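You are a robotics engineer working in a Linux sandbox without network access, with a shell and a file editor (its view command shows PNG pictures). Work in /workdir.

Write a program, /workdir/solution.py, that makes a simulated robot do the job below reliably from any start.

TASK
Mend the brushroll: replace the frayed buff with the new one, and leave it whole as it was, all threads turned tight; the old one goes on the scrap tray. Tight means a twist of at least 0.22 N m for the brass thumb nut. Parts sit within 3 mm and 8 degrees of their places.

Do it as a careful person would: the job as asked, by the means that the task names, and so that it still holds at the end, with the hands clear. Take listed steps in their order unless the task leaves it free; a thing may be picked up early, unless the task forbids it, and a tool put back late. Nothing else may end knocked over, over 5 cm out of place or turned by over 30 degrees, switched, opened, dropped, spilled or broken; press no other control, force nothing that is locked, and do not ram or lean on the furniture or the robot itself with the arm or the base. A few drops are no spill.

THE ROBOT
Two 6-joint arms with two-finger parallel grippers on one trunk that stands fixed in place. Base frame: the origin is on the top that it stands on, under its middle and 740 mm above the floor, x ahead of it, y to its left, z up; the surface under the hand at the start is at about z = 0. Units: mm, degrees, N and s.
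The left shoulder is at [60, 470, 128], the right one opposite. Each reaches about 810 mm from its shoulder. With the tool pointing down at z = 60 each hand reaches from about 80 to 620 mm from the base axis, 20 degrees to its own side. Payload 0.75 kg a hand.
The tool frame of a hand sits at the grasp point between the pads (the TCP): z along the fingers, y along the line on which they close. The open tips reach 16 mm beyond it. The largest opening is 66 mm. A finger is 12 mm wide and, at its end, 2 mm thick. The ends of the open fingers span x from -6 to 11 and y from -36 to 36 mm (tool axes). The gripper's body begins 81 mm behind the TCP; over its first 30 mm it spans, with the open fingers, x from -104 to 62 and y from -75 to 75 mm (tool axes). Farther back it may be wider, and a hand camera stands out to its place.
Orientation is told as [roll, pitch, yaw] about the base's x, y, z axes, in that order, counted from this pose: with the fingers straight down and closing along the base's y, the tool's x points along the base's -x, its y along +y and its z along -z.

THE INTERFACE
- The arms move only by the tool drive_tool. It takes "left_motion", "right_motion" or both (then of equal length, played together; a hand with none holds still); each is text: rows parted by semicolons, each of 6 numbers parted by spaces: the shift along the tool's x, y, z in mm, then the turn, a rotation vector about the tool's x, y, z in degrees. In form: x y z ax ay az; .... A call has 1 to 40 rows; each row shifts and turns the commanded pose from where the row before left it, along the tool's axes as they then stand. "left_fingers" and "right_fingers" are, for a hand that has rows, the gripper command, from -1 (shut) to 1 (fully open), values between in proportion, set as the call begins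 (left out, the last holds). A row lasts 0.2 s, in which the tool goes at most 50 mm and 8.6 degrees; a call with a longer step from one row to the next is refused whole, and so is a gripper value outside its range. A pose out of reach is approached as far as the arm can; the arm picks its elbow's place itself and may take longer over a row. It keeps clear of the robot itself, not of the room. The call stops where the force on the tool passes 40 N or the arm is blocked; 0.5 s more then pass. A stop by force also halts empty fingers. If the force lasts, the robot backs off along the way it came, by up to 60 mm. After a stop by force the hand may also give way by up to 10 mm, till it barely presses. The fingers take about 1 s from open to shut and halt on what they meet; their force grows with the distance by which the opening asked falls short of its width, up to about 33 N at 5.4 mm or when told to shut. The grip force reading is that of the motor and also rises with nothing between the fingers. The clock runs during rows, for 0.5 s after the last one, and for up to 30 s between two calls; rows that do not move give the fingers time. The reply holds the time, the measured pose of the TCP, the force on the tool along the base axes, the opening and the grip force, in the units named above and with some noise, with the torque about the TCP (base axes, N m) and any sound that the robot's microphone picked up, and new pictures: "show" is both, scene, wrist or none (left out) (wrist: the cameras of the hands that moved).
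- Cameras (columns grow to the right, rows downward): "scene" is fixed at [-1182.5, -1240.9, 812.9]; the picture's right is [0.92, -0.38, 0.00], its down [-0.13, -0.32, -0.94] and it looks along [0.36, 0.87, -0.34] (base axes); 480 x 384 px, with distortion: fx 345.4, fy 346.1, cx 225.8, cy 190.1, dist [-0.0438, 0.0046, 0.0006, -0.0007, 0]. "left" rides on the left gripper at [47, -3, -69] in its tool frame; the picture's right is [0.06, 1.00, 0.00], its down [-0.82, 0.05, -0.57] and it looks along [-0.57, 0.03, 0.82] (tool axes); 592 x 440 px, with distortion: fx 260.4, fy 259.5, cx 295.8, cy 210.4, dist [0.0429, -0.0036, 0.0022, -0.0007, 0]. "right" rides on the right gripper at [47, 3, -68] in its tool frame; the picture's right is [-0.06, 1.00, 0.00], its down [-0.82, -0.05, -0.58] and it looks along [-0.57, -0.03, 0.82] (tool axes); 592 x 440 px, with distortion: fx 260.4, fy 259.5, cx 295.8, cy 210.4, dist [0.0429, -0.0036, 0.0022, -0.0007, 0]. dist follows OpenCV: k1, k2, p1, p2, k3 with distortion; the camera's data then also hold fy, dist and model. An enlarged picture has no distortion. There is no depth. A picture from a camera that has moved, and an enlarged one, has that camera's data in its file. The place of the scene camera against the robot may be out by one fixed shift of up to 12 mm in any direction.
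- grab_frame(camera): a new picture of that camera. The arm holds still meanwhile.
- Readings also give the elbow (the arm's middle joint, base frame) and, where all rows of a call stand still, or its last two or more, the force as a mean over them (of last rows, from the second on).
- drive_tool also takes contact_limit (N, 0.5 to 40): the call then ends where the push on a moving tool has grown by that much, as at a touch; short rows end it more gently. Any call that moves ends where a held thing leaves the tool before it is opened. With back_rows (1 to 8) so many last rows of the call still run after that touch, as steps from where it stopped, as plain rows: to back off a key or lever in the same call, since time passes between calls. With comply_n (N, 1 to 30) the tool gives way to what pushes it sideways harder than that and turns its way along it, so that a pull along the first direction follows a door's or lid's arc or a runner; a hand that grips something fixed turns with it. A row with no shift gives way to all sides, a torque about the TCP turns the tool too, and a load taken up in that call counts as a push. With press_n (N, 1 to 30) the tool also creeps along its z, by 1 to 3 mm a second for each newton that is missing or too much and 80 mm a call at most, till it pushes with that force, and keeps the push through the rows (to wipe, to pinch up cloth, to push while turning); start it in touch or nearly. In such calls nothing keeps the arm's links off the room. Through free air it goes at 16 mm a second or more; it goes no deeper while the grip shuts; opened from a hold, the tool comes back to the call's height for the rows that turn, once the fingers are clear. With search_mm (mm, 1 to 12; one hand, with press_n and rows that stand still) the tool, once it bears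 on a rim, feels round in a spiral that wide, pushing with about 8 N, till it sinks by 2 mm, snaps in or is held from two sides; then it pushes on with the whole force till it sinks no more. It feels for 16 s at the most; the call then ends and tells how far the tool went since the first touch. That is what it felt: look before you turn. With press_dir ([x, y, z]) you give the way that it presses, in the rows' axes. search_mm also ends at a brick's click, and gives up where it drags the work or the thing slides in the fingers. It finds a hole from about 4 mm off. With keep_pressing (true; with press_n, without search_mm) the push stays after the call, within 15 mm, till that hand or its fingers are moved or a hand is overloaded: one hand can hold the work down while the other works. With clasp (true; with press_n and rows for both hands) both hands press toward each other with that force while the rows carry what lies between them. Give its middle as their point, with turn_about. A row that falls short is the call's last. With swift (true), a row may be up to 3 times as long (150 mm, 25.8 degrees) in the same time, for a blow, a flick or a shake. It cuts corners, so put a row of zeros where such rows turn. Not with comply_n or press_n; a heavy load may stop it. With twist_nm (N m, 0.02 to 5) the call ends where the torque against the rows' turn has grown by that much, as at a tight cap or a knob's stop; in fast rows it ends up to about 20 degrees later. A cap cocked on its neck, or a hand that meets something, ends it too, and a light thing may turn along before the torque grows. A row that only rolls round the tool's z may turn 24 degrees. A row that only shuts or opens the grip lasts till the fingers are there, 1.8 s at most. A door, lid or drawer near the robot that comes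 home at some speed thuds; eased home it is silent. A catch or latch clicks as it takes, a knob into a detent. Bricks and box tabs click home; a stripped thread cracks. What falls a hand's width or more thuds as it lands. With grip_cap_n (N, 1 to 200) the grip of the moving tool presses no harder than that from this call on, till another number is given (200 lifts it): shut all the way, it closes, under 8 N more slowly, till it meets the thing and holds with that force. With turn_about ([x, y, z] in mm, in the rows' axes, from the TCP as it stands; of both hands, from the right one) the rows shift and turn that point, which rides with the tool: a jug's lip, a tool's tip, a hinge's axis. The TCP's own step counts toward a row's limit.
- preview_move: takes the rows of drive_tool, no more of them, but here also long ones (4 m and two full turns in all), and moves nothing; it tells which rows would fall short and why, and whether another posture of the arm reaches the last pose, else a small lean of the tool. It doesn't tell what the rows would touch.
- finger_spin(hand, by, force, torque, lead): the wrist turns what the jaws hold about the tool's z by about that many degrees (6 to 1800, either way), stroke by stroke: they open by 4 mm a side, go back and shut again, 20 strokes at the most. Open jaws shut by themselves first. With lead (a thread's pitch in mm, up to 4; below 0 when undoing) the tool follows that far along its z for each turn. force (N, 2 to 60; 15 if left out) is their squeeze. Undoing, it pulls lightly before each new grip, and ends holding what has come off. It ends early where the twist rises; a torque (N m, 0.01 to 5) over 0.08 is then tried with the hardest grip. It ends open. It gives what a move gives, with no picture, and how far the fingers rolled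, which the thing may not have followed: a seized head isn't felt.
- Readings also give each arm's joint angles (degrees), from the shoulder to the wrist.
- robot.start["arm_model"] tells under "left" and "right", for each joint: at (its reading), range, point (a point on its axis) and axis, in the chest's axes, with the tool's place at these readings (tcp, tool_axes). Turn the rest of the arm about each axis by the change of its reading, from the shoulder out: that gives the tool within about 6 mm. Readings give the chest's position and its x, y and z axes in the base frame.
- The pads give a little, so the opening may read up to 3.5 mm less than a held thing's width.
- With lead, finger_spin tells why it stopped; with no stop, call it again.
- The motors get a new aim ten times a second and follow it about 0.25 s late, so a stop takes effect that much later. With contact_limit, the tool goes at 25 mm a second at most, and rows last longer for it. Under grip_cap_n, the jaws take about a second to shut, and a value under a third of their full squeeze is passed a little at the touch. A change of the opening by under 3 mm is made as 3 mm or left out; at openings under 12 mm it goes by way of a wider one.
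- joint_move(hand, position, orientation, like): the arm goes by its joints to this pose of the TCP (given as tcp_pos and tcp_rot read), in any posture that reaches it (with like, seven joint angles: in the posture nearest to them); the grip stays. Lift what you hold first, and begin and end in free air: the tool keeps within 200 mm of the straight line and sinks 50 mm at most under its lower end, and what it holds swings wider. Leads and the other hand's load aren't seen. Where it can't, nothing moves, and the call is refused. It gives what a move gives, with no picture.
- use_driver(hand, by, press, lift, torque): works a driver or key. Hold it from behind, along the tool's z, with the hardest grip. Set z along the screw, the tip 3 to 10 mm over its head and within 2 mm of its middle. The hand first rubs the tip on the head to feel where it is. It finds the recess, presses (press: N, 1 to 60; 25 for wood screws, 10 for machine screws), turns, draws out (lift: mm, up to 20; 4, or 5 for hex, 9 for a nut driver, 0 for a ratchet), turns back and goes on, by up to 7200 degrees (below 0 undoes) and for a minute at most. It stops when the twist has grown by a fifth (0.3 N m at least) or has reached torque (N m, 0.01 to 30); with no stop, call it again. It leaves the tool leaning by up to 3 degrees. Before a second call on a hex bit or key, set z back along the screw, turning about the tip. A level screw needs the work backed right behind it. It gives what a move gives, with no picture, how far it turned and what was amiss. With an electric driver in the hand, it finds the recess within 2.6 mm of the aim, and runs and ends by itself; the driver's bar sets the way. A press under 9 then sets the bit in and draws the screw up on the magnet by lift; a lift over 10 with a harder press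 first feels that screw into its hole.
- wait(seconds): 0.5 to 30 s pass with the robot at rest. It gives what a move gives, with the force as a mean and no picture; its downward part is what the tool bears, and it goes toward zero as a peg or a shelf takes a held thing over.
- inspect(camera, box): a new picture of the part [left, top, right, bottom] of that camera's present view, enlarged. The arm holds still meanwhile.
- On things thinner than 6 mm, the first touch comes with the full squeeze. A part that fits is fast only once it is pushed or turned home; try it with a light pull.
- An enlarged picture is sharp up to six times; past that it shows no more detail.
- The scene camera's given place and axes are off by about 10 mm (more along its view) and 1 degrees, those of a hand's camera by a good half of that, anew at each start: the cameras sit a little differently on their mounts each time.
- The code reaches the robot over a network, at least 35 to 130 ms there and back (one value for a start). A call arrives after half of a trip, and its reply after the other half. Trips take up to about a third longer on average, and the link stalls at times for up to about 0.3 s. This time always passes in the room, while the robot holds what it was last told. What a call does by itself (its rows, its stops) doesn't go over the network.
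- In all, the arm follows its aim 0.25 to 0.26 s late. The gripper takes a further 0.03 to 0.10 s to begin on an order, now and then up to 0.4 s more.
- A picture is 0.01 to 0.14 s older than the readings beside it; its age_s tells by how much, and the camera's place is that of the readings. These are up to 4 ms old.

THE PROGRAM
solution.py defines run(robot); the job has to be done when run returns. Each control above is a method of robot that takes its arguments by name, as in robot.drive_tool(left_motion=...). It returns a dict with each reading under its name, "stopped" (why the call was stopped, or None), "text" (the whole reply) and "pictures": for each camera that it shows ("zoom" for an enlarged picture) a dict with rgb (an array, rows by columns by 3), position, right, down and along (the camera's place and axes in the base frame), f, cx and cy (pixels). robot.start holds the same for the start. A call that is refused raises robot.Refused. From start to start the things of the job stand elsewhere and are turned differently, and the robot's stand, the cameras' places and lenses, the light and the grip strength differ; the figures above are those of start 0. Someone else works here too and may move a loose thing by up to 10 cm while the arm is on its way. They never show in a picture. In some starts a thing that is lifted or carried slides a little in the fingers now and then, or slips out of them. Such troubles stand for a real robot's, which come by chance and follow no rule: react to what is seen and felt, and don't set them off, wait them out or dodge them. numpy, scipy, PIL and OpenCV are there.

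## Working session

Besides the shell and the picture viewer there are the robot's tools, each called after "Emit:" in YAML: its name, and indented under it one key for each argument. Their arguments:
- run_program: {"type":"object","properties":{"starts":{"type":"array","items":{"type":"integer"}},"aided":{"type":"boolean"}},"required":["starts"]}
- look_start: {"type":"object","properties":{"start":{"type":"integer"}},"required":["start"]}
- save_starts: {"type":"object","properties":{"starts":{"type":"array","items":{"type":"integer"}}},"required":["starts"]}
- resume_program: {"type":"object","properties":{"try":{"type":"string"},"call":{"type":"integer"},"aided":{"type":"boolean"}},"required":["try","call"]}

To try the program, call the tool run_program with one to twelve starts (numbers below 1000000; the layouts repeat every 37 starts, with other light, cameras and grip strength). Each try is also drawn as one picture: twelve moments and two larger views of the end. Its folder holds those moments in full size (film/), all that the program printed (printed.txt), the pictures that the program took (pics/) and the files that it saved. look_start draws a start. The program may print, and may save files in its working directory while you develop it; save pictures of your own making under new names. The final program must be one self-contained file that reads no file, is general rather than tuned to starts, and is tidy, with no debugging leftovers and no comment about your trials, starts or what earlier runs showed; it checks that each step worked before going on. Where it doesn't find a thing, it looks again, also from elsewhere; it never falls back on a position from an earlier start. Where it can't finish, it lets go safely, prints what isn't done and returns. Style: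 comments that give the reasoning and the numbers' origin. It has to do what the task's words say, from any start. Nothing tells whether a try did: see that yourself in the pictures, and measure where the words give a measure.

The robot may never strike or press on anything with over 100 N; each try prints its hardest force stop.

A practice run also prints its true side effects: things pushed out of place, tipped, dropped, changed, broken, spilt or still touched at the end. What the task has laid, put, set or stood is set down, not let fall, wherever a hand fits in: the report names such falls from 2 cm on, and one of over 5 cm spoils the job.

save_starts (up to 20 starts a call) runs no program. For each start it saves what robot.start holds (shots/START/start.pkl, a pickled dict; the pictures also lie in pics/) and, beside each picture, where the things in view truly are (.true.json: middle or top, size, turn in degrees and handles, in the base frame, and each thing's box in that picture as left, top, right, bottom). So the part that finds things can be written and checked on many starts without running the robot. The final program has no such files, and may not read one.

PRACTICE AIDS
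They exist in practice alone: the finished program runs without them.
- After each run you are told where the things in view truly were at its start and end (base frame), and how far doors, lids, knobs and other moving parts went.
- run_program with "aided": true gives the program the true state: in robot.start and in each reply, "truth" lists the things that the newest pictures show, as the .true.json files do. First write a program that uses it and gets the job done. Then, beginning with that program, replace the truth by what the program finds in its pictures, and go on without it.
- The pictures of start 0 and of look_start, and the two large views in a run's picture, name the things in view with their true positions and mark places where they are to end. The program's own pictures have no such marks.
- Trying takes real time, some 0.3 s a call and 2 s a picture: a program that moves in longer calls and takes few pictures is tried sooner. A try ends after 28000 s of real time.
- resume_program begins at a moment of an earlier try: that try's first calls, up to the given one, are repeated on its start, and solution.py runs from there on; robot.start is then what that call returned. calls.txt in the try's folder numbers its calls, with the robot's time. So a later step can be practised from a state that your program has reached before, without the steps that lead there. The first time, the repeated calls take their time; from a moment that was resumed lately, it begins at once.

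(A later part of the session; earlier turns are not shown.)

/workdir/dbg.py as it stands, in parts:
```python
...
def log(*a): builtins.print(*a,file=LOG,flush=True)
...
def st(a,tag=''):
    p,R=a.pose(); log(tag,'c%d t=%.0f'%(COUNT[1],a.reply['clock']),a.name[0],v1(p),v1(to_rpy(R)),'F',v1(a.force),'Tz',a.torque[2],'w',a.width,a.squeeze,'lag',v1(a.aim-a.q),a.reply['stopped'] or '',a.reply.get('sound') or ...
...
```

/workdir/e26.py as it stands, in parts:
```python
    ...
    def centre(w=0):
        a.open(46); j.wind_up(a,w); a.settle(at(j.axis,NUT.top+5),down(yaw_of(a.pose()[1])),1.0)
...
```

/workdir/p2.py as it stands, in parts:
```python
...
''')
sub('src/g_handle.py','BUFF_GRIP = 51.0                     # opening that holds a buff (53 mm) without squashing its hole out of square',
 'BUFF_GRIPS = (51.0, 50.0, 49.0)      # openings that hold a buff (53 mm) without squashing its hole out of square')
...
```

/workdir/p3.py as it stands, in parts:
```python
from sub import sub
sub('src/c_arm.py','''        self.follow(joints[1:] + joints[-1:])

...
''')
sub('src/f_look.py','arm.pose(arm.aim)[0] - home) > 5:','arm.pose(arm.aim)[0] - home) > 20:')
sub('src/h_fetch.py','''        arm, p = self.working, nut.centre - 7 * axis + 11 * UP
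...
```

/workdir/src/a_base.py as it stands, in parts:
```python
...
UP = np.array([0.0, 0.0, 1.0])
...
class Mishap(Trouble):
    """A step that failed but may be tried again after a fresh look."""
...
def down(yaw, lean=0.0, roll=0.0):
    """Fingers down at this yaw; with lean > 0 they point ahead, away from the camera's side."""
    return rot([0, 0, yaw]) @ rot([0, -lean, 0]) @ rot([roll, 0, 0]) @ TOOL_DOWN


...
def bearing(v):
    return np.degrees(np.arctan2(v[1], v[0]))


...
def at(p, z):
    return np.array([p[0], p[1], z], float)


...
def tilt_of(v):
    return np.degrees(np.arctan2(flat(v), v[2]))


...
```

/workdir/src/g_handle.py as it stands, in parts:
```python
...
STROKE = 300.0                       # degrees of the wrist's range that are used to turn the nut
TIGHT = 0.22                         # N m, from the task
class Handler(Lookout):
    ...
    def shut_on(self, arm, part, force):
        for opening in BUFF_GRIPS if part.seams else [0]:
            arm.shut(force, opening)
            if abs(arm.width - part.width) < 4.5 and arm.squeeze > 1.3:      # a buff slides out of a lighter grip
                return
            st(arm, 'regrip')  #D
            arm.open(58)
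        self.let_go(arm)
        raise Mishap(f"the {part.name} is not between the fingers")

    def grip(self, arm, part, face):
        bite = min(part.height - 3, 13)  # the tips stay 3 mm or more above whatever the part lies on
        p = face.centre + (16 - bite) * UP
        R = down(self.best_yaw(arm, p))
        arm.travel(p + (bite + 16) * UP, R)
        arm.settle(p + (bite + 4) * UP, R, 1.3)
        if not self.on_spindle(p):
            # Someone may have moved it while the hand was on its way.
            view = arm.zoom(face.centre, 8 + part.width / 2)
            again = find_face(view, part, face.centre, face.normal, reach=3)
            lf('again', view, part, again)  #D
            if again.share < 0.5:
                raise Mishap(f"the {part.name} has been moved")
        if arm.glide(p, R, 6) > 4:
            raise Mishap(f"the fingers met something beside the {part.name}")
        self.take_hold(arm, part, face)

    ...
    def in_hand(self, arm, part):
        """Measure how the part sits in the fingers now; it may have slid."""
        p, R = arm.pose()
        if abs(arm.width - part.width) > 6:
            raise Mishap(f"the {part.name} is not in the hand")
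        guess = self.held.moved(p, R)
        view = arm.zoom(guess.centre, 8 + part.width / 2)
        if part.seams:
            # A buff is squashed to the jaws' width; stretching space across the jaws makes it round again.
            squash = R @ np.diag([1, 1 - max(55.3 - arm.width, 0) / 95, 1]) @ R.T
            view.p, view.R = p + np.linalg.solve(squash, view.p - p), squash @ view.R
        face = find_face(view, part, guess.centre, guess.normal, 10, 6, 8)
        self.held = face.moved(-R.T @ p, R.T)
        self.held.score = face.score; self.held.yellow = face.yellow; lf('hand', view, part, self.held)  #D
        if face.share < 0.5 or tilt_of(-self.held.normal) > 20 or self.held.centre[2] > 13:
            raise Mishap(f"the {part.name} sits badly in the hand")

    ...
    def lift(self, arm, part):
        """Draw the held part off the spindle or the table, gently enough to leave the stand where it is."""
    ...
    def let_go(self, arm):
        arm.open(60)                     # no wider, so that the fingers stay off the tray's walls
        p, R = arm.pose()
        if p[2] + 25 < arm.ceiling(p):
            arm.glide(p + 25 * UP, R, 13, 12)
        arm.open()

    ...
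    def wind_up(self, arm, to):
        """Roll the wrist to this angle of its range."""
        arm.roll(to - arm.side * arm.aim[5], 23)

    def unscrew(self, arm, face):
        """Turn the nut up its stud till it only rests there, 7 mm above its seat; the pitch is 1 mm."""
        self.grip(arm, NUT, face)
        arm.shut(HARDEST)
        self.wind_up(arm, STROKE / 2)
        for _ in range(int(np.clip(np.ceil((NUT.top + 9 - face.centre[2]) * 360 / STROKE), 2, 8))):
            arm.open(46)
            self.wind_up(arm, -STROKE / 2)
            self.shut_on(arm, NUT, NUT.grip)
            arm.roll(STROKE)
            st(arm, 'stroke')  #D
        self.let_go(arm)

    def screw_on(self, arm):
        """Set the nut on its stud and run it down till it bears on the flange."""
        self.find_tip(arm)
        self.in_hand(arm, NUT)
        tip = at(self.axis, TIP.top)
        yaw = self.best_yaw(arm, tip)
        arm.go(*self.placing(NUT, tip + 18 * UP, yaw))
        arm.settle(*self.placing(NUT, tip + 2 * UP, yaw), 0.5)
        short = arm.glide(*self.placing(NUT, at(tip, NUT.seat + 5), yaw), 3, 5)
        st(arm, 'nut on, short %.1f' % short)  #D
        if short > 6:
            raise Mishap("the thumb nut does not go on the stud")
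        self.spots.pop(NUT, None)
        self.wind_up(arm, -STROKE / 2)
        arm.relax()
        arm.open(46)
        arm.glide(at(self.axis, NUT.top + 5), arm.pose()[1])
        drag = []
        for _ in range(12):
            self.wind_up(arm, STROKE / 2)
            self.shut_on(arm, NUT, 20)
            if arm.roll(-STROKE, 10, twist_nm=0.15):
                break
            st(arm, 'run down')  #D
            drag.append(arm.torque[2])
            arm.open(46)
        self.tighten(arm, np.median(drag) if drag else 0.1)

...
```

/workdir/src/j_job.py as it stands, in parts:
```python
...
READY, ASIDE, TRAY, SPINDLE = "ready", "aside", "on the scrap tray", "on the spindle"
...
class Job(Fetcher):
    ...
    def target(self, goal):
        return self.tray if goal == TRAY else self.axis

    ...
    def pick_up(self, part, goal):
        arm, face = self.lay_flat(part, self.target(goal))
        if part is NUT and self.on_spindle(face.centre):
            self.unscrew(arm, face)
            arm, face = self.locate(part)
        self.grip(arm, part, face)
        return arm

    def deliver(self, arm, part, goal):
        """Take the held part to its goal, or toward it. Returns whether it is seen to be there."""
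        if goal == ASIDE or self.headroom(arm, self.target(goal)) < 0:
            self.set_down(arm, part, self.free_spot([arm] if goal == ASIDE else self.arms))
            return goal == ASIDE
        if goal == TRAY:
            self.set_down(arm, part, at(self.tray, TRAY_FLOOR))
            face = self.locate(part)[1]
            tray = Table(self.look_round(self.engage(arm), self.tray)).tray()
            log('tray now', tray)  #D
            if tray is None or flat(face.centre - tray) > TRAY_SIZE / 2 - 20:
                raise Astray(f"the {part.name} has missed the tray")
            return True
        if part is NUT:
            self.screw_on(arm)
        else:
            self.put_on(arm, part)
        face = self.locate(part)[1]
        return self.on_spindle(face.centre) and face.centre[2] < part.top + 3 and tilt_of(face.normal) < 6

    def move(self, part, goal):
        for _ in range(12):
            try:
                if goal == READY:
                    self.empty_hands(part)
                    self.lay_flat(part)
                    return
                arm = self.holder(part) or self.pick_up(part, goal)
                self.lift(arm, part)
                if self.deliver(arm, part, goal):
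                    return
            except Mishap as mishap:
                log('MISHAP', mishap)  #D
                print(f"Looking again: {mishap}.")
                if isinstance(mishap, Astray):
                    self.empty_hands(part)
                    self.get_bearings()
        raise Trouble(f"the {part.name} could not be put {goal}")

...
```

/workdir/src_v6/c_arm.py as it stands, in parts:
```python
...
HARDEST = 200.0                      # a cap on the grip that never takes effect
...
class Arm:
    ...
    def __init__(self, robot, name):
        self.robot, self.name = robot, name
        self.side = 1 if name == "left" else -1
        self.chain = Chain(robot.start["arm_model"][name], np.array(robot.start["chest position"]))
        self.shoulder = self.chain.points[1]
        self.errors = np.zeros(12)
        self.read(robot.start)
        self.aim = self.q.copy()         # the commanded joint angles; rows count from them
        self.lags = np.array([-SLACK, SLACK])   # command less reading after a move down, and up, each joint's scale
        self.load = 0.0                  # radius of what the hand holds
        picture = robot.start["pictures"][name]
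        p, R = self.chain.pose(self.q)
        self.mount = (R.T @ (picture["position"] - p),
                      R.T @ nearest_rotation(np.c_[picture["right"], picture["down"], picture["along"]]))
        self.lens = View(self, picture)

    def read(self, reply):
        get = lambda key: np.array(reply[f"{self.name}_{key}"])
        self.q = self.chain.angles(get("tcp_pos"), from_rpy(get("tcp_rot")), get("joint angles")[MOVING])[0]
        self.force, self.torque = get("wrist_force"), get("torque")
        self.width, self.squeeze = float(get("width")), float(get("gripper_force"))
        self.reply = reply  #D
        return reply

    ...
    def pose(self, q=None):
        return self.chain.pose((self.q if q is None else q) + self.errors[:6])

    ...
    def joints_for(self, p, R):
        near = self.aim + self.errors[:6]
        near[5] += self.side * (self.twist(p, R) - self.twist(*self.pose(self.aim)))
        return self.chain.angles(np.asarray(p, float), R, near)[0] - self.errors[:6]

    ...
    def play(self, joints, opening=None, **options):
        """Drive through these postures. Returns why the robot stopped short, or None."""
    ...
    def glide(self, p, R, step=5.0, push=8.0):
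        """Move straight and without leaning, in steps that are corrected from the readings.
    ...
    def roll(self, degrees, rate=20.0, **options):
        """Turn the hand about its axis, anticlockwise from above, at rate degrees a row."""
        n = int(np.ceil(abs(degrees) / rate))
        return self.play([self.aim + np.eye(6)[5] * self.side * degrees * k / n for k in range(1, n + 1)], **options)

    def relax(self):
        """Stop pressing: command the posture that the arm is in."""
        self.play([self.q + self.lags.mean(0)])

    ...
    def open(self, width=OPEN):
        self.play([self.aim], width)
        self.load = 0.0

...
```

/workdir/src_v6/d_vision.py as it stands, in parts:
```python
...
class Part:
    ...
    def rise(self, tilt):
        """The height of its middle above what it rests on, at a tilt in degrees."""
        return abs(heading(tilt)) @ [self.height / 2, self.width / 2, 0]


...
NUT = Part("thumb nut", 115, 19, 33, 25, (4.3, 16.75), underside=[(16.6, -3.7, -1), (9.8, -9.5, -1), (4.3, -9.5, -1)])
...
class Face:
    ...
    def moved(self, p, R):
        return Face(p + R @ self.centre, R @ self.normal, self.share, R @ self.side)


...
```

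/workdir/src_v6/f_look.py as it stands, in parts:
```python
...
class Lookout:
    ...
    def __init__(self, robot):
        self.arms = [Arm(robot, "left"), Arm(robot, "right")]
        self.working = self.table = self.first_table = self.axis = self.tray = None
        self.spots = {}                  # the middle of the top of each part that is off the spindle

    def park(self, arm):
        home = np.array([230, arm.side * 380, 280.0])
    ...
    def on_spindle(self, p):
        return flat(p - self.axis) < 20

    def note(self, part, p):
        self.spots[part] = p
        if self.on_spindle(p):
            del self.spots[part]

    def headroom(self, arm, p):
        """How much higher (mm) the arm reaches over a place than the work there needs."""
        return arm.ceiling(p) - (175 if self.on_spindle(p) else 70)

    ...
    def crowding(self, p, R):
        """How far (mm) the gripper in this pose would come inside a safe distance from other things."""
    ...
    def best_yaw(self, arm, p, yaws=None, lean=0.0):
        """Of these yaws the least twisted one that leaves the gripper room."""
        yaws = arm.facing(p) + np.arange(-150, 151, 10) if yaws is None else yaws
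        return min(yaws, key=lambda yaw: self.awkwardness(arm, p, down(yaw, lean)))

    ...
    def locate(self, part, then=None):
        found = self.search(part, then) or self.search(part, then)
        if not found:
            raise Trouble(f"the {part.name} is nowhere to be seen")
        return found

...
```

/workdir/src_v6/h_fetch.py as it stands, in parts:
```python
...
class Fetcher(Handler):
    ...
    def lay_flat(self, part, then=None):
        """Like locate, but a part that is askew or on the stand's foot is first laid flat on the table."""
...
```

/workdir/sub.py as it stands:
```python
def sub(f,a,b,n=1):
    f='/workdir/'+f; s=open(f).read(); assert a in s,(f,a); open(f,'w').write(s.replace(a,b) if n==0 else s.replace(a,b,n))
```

```bash
cd /workdir && for d in runs/047_* runs/040_* runs/042_*; do echo -n "${d#runs/} "; grep -e 'gripped new buff' -e 'gripped frayed' -e 'put on new' -e 'SEE hand.*new buff' -e 'MISHAP' $d/log.txt | sed -E 's/^gripped (.).* w ([0-9.]+) ([0-9.]+).*/\1\2:\3/; s/^put on new buff short (\S+).* F \[\S+ \S+ (\S+)\].* w ([0-9.]+) ([0-9.]+).*/(p\1 F\2 \4)/; s/.*side (\S+)/s\1/; s/MISHAP the hand felt.*/GO/; s/MISHAP.*/M/' | tr '\n' ' ' | cut -c1-230; done
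```

```text
047_start1 f50.7:2.8 n51.3:2.6 s17.7 (p37.0 F9.0 6.3) GO s21.7 s21.1 GO s21.3 s22.1 (p-0.1 F3.5 1.6) 
047_start12 n51.0:3.0 GO f50.6:3.3 f51.7:2.0 n50.9:3.5 s7.7 (p0.0 F2.2 2.9) 
047_start137 f47.9:21.7 f50.5:2.9 n49.8:4.5 s-17.4 (p-1.9 F6.9 3.6) M GO M 
047_start14 n50.4:2.6 f50.8:3.5 n50.4:2.8 s-20.6 GO s-20.7 n50.8:2.3 s6.6 (p0.8 F2.2 2.5) M 
047_start143 f51.4:1.9 f50.0:4.5 n51.4:2.1 s37.5 (p1.3 F5.2 2.2) M M M 
047_start26 f51.5:2.1 GO f51.2:1.8 M n51.2:2.1 s-22.5 (p-1.1 F4.1 2.0) 
047_start3 f51.1:2.9 GO n50.1:3.6 s5.6 (p1.4 F0.8 3.3) 
047_start32 f50.8:3.2 f50.5:3.6 n51.3:2.5 s-37.1 (p0.7 F3.8 2.6) M M 
047_start59 f50.5:2.6 f50.2:3.2 GO n50.5:2.3 s-1.0 (p0.8 F2.5 2.5) 
047_start63 f50.9:2.8 f51.6:2.4 n50.9:3.0 s-18.5 GO s-17.2 n51.1:3.0 s39.5 (p42.2 F12.1 6.3) GO s44.1 s44.3 (p0.2 F4.9 2.7) M 
047_start67 f50.4:2.6 f50.4:3.0 n50.7:2.6 s31.1 (p-0.0 F1.0 2.2) 
047_start69 f51.5:1.9 f50.0:4.0 n50.5:2.6 s44.5 (p0.1 F1.6 2.0) M 
040_start0 f51.1:1.9 f50.8:3.1 n50.8:3.7 s-20.2 (p0.9 F1.8 3.9) 
040_start11 f51.4:2.3 f50.7:2.7 n51.7:2.5 s-18.6 (p0.1 F1.6 1.6) 
040_start2 n50.4:2.6 f51.2:1.5 GO f51.7:1.7 n51.7:1.9 s-26.9 (p1.0 F1.5 1.5) 
040_start20 f51.2:2.0 n51.7:2.2 s-13.9 GO s-10.9 s-11.3 (p0.2 F5.8 1.9) 
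040_start23 f50.9:3.1 f51.4:2.1 n50.9:2.3 s-31.8 (p-0.3 F3.9 2.3) M 
040_start24 f50.7:1.0 M f51.5:0.0 M f51.0:0.0 M f50.7:3.4 M M M f51.2:1.6 n51.5:0.1 s-23.1 (p1.3 F2.5 2.1) 
040_start27 f51.0:3.0 f51.4:1.9 n51.2:1.9 s-38.5 (p0.5 F0.8 2.5) 
040_start29 sthe new buff n50.4:2.9 f50.4:3.4 n51.5:1.8 s-0.5 (p-0.2 F1.0 1.4) GO 
040_start35 f51.7:1.7 n51.0:2.7 s10.1 (p0.6 F2.0 3.3) 
040_start80 f51.8:1.9 f51.8:2.0 n51.4:1.7 s-2.1 (p1.4 F1.3 1.7) 
040_start87 f50.2:4.3 n50.9:3.2 s-40.1 (p11.1 F11.9 0.8) (p11.6 F8.9 0.3) (p11.5 F12.0 0.6) M s-37.3 s-9.2 M s-10.7 n51.7:0.5 s-16.2 M s-16.7 n51.7:1.8 s-19.3 (p-0.6 F3.7 1.1) GO M 
040_start9 f50.5:2.2 n49.1:2.2 s-42.4 (p1.1 F3.8 1.6) 
042_start100 f50.6:3.1 f50.8:2.2 M f50.2:2.8 n50.4:2.4 s-42.9 (p41.4 F9.3 5.7) GO s44.1 s43.1 (p37.3 F8.6 5.7) GO s-44.1 s-43.5 (p2.5 F9.8 1.0) 
042_start104 GO f51.5:1.7 f51.5:2.0 n51.7:2.3 s3.0 (p-0.0 F1.6 2.0) 
042_start106 f50.4:3.2 M f51.3:1.7 f51.1:1.6 n50.9:2.8 s-36.9 (p41.4 F9.0 5.6) GO s-39.6 s-39.4 (p31.5 F9.7 6.1) GO s-33.2 n50.9:3.2 s-9.1 (p0.4 F2.4 3.0) 
042_start22 f50.4:2.6 f50.6:2.5 M f50.4:2.4 n51.1:2.4 s-1.6 GO s1.2 s-1.2 (p0.8 F3.7 2.3) 
042_start26 042_start30 f50.9:3.2 M f50.9:2.9 n50.9:2.9 s13.7 (p0.3 F1.5 3.4) 
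042_start31 f50.9:2.9 f50.6:3.0 n50.6:2.8 s-20.5 GO s-20.3 s-23.6 GO s-23.1 s-23.9 GO s-23.7 s-23.4 GO s-22.8 s-22.7 (p0.6 F3.1 2.2) 
042_start32 042_start96 f51.5:1.5 f51.5:2.0 n49.9:3.4 s-2.3 (p38.4 F10.1 5.0) (p31.8 F9.3 23.1) (p9.8 F11.4 1.2) M s-2.4 s29.9 M s33.7 n50.5:2.5 GO s43.7 s43.7 GO s44.5 s44.8 (p0.6 F2.2 2.0) M 
```

```bash
cd /workdir && cp -r src src_v7 && python - <<'E'
from sub import sub
# arm
sub('src/c_arm.py','''        self.load = 0.0                  # radius of what the hand holds
''','''        self.load = 0.0                  # radius of what the hand holds
        self.overreach = 0.0             # mm that the fingers have been felt to go deeper than they are reckoned to
''')
sub('src/c_arm.py','''    def relax(self):''','''    def rise(self, by):
        p, R = self.pose(self.aim)
        self.play([self.joints_for(p + by * UP, R)])

    def relax(self):''')
# grips
sub('src/g_handle.py','''            st(arm, 'regrip')  #D
''','''            st(arm, 'regrip')  #D
            if arm.width > part.width + 4.5 and self.on_spindle(arm.pose()[0]):
                arm.overreach = 3.0      # they have caught the wider part below it
''')
sub('src/g_handle.py','''        p = face.centre + (16 - bite) * UP
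        R = down(self.best_yaw(arm, p))
''','''        p = face.centre + (16 - bite + arm.overreach) * UP
        R = down(self.best_yaw(arm, p))
        if part.seams:                   # squashed corner to corner, a buff's hole tends to bind on the shank
            square = down(self.best_yaw(arm, p, bearing(face.side) + np.arange(0, 360, 90)))
            if self.crowding(p, square) <= self.crowding(p, R) and abs(arm.twist(p, square)) < 150:
                R = square
''')
sub('src/g_handle.py','self.held.centre[2] > 13:','self.held.centre[2] > 13 + arm.overreach:')
sub('src/g_handle.py','''            self.let_go(arm)
            raise Mishap(f"the {part.name} does not come off")''','''            self.note(part, at(p, part.height))
            self.let_go(arm)
            raise Mishap(f"the {part.name} does not come off")''')
sub('src/g_handle.py','''            arm.roll(STROKE)
            st(arm, 'stroke')  #D
''','''            arm.roll(STROKE)
            st(arm, 'stroke')  #D
''')
sub('src/g_handle.py','''            arm.open(46)
            self.wind_up(arm, -STROKE / 2)
            self.shut_on(arm, NUT, NUT.grip)
''','''            arm.open(46)
            arm.rise(0.6)                # a little less than the nut rises, so that the hand never pulls on it
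            self.wind_up(arm, -STROKE / 2)
            self.shut_on(arm, NUT, NUT.grip)
''')
s=open('src/g_handle.py').read()
s=s[:s.index('        arm.glide(at(self.axis, NUT.top + 5), arm.pose()[1])')]+'''        arm.glide(at(self.axis, NUT.top + 5 + arm.overreach), arm.pose()[1])
        drags, twist = [0.1], 0.0        # N m; the wrist's own friction is measured in the free strokes
        for _ in range(12):
            self.wind_up(arm, STROKE / 2)
            self.shut_on(arm, NUT, 20)
            if arm.roll(-STROKE, 10, twist_nm=0.15):
                twist = self.tighten(arm, np.median(drags))
                if twist > 1.3 * TIGHT:
                    break
            else:
                st(arm, 'run down')  #D
                drags.append(arm.torque[2])
            arm.open(46)
        self.let_go(arm)
        if twist <= 1.3 * TIGHT:
            raise Mishap("the thumb nut does not get tight")
        print(f"The thumb nut was tightened to {twist:.2f} N m.")

    def tighten(self, arm, drag):
        """Short turns with the hardest grip, till the twist has twice been ample. Returns the greatest twist.

        Each turn adds about 0.1 N m; at about 0.5 N m the pads slip, which spares the thread."""
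        twists = []
        while len(twists) < 12 and sum(twist > 1.5 * TIGHT for twist in twists) < 2:
            if arm.side * arm.aim[5] < -STROKE / 2:
                arm.open(46)
                self.wind_up(arm, 0)
            self.shut_on(arm, NUT, HARDEST)
            arm.roll(-6, 6)
            twists.append(arm.torque[2] - drag)
            leaning = arm.force[2] > 2
            st(arm, 'burst')  #D
            arm.open(40)
            if leaning:                  # a push on the nut unloads the thread and hides the twist
                arm.rise(1)
        log('twists', np.array(twists), drag)  #D
        return max(twists)
'''
s=s.replace('"""Set the nut on its stud and run it down till it bears on the flange."""','"""Set the nut on its stud, run it down till it bears on the flange, and tighten it."""')
open('src/g_handle.py','w').write(s)
# job
sub('src/f_look.py','''        self.spots = {}                  # the middle of the top of each part that is off the spindle
''','''        self.spots = {}                  # the middle of the top of each part that is off the spindle
        self.levels = {}                 # for each seat, the height at which its part's top was first seen
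''')
sub('src/j_job.py','''        arm, face = self.lay_flat(part, self.target(goal))
        if part is NUT and self.on_spindle(face.centre):
            self.unscrew(arm, face)
            arm, face = self.locate(part)
        self.grip(arm, part, face)
        return arm
''','''        arm, face = self.lay_flat(part, self.target(goal))
        if self.on_spindle(face.centre):
            self.levels.setdefault(part.seat, face.centre[2])
            if part is NUT:
                self.unscrew(arm, face)
                arm, face = self.locate(part)
        self.grip(arm, part, face)
        return arm

    def seated(self, part, face):
        """Whether a part is level and within 3 mm of its place; the height seen at first cancels the camera's error."""
        level = np.clip(self.levels.get(part.seat, 0), part.top, part.top + 4)
        return self.on_spindle(face.centre) and face.centre[2] < level + 3 and tilt_of(face.normal) < 6
''')
sub('src/j_job.py','''        if goal == ASIDE or self.headroom(''','''        if goal == SPINDLE and part is not NUT and self.seated(part, self.held.moved(*arm.pose())):
            self.spots.pop(part, None)   # it has gone home after all
            self.let_go(arm)
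            return self.seated(part, self.locate(part)[1])
        self.lift(arm, part)
        if goal == ASIDE or self.headroom(''')
sub('src/j_job.py','''        face = self.locate(part)[1]
        return self.on_spindle(face.centre) and face.centre[2] < part.top + 3 and tilt_of(face.normal) < 6
''','''        return self.seated(part, self.locate(part)[1])
''')
sub('src/j_job.py','''                self.lift(arm, part)
                if self.deliver''','''                if self.deliver''')
sub('src/j_job.py','for _ in range(12):','for _ in range(20):')
E
python build.py && diff -r src_v7 src | grep -c '^[<>]'
```

```text
1618 lines
74
```

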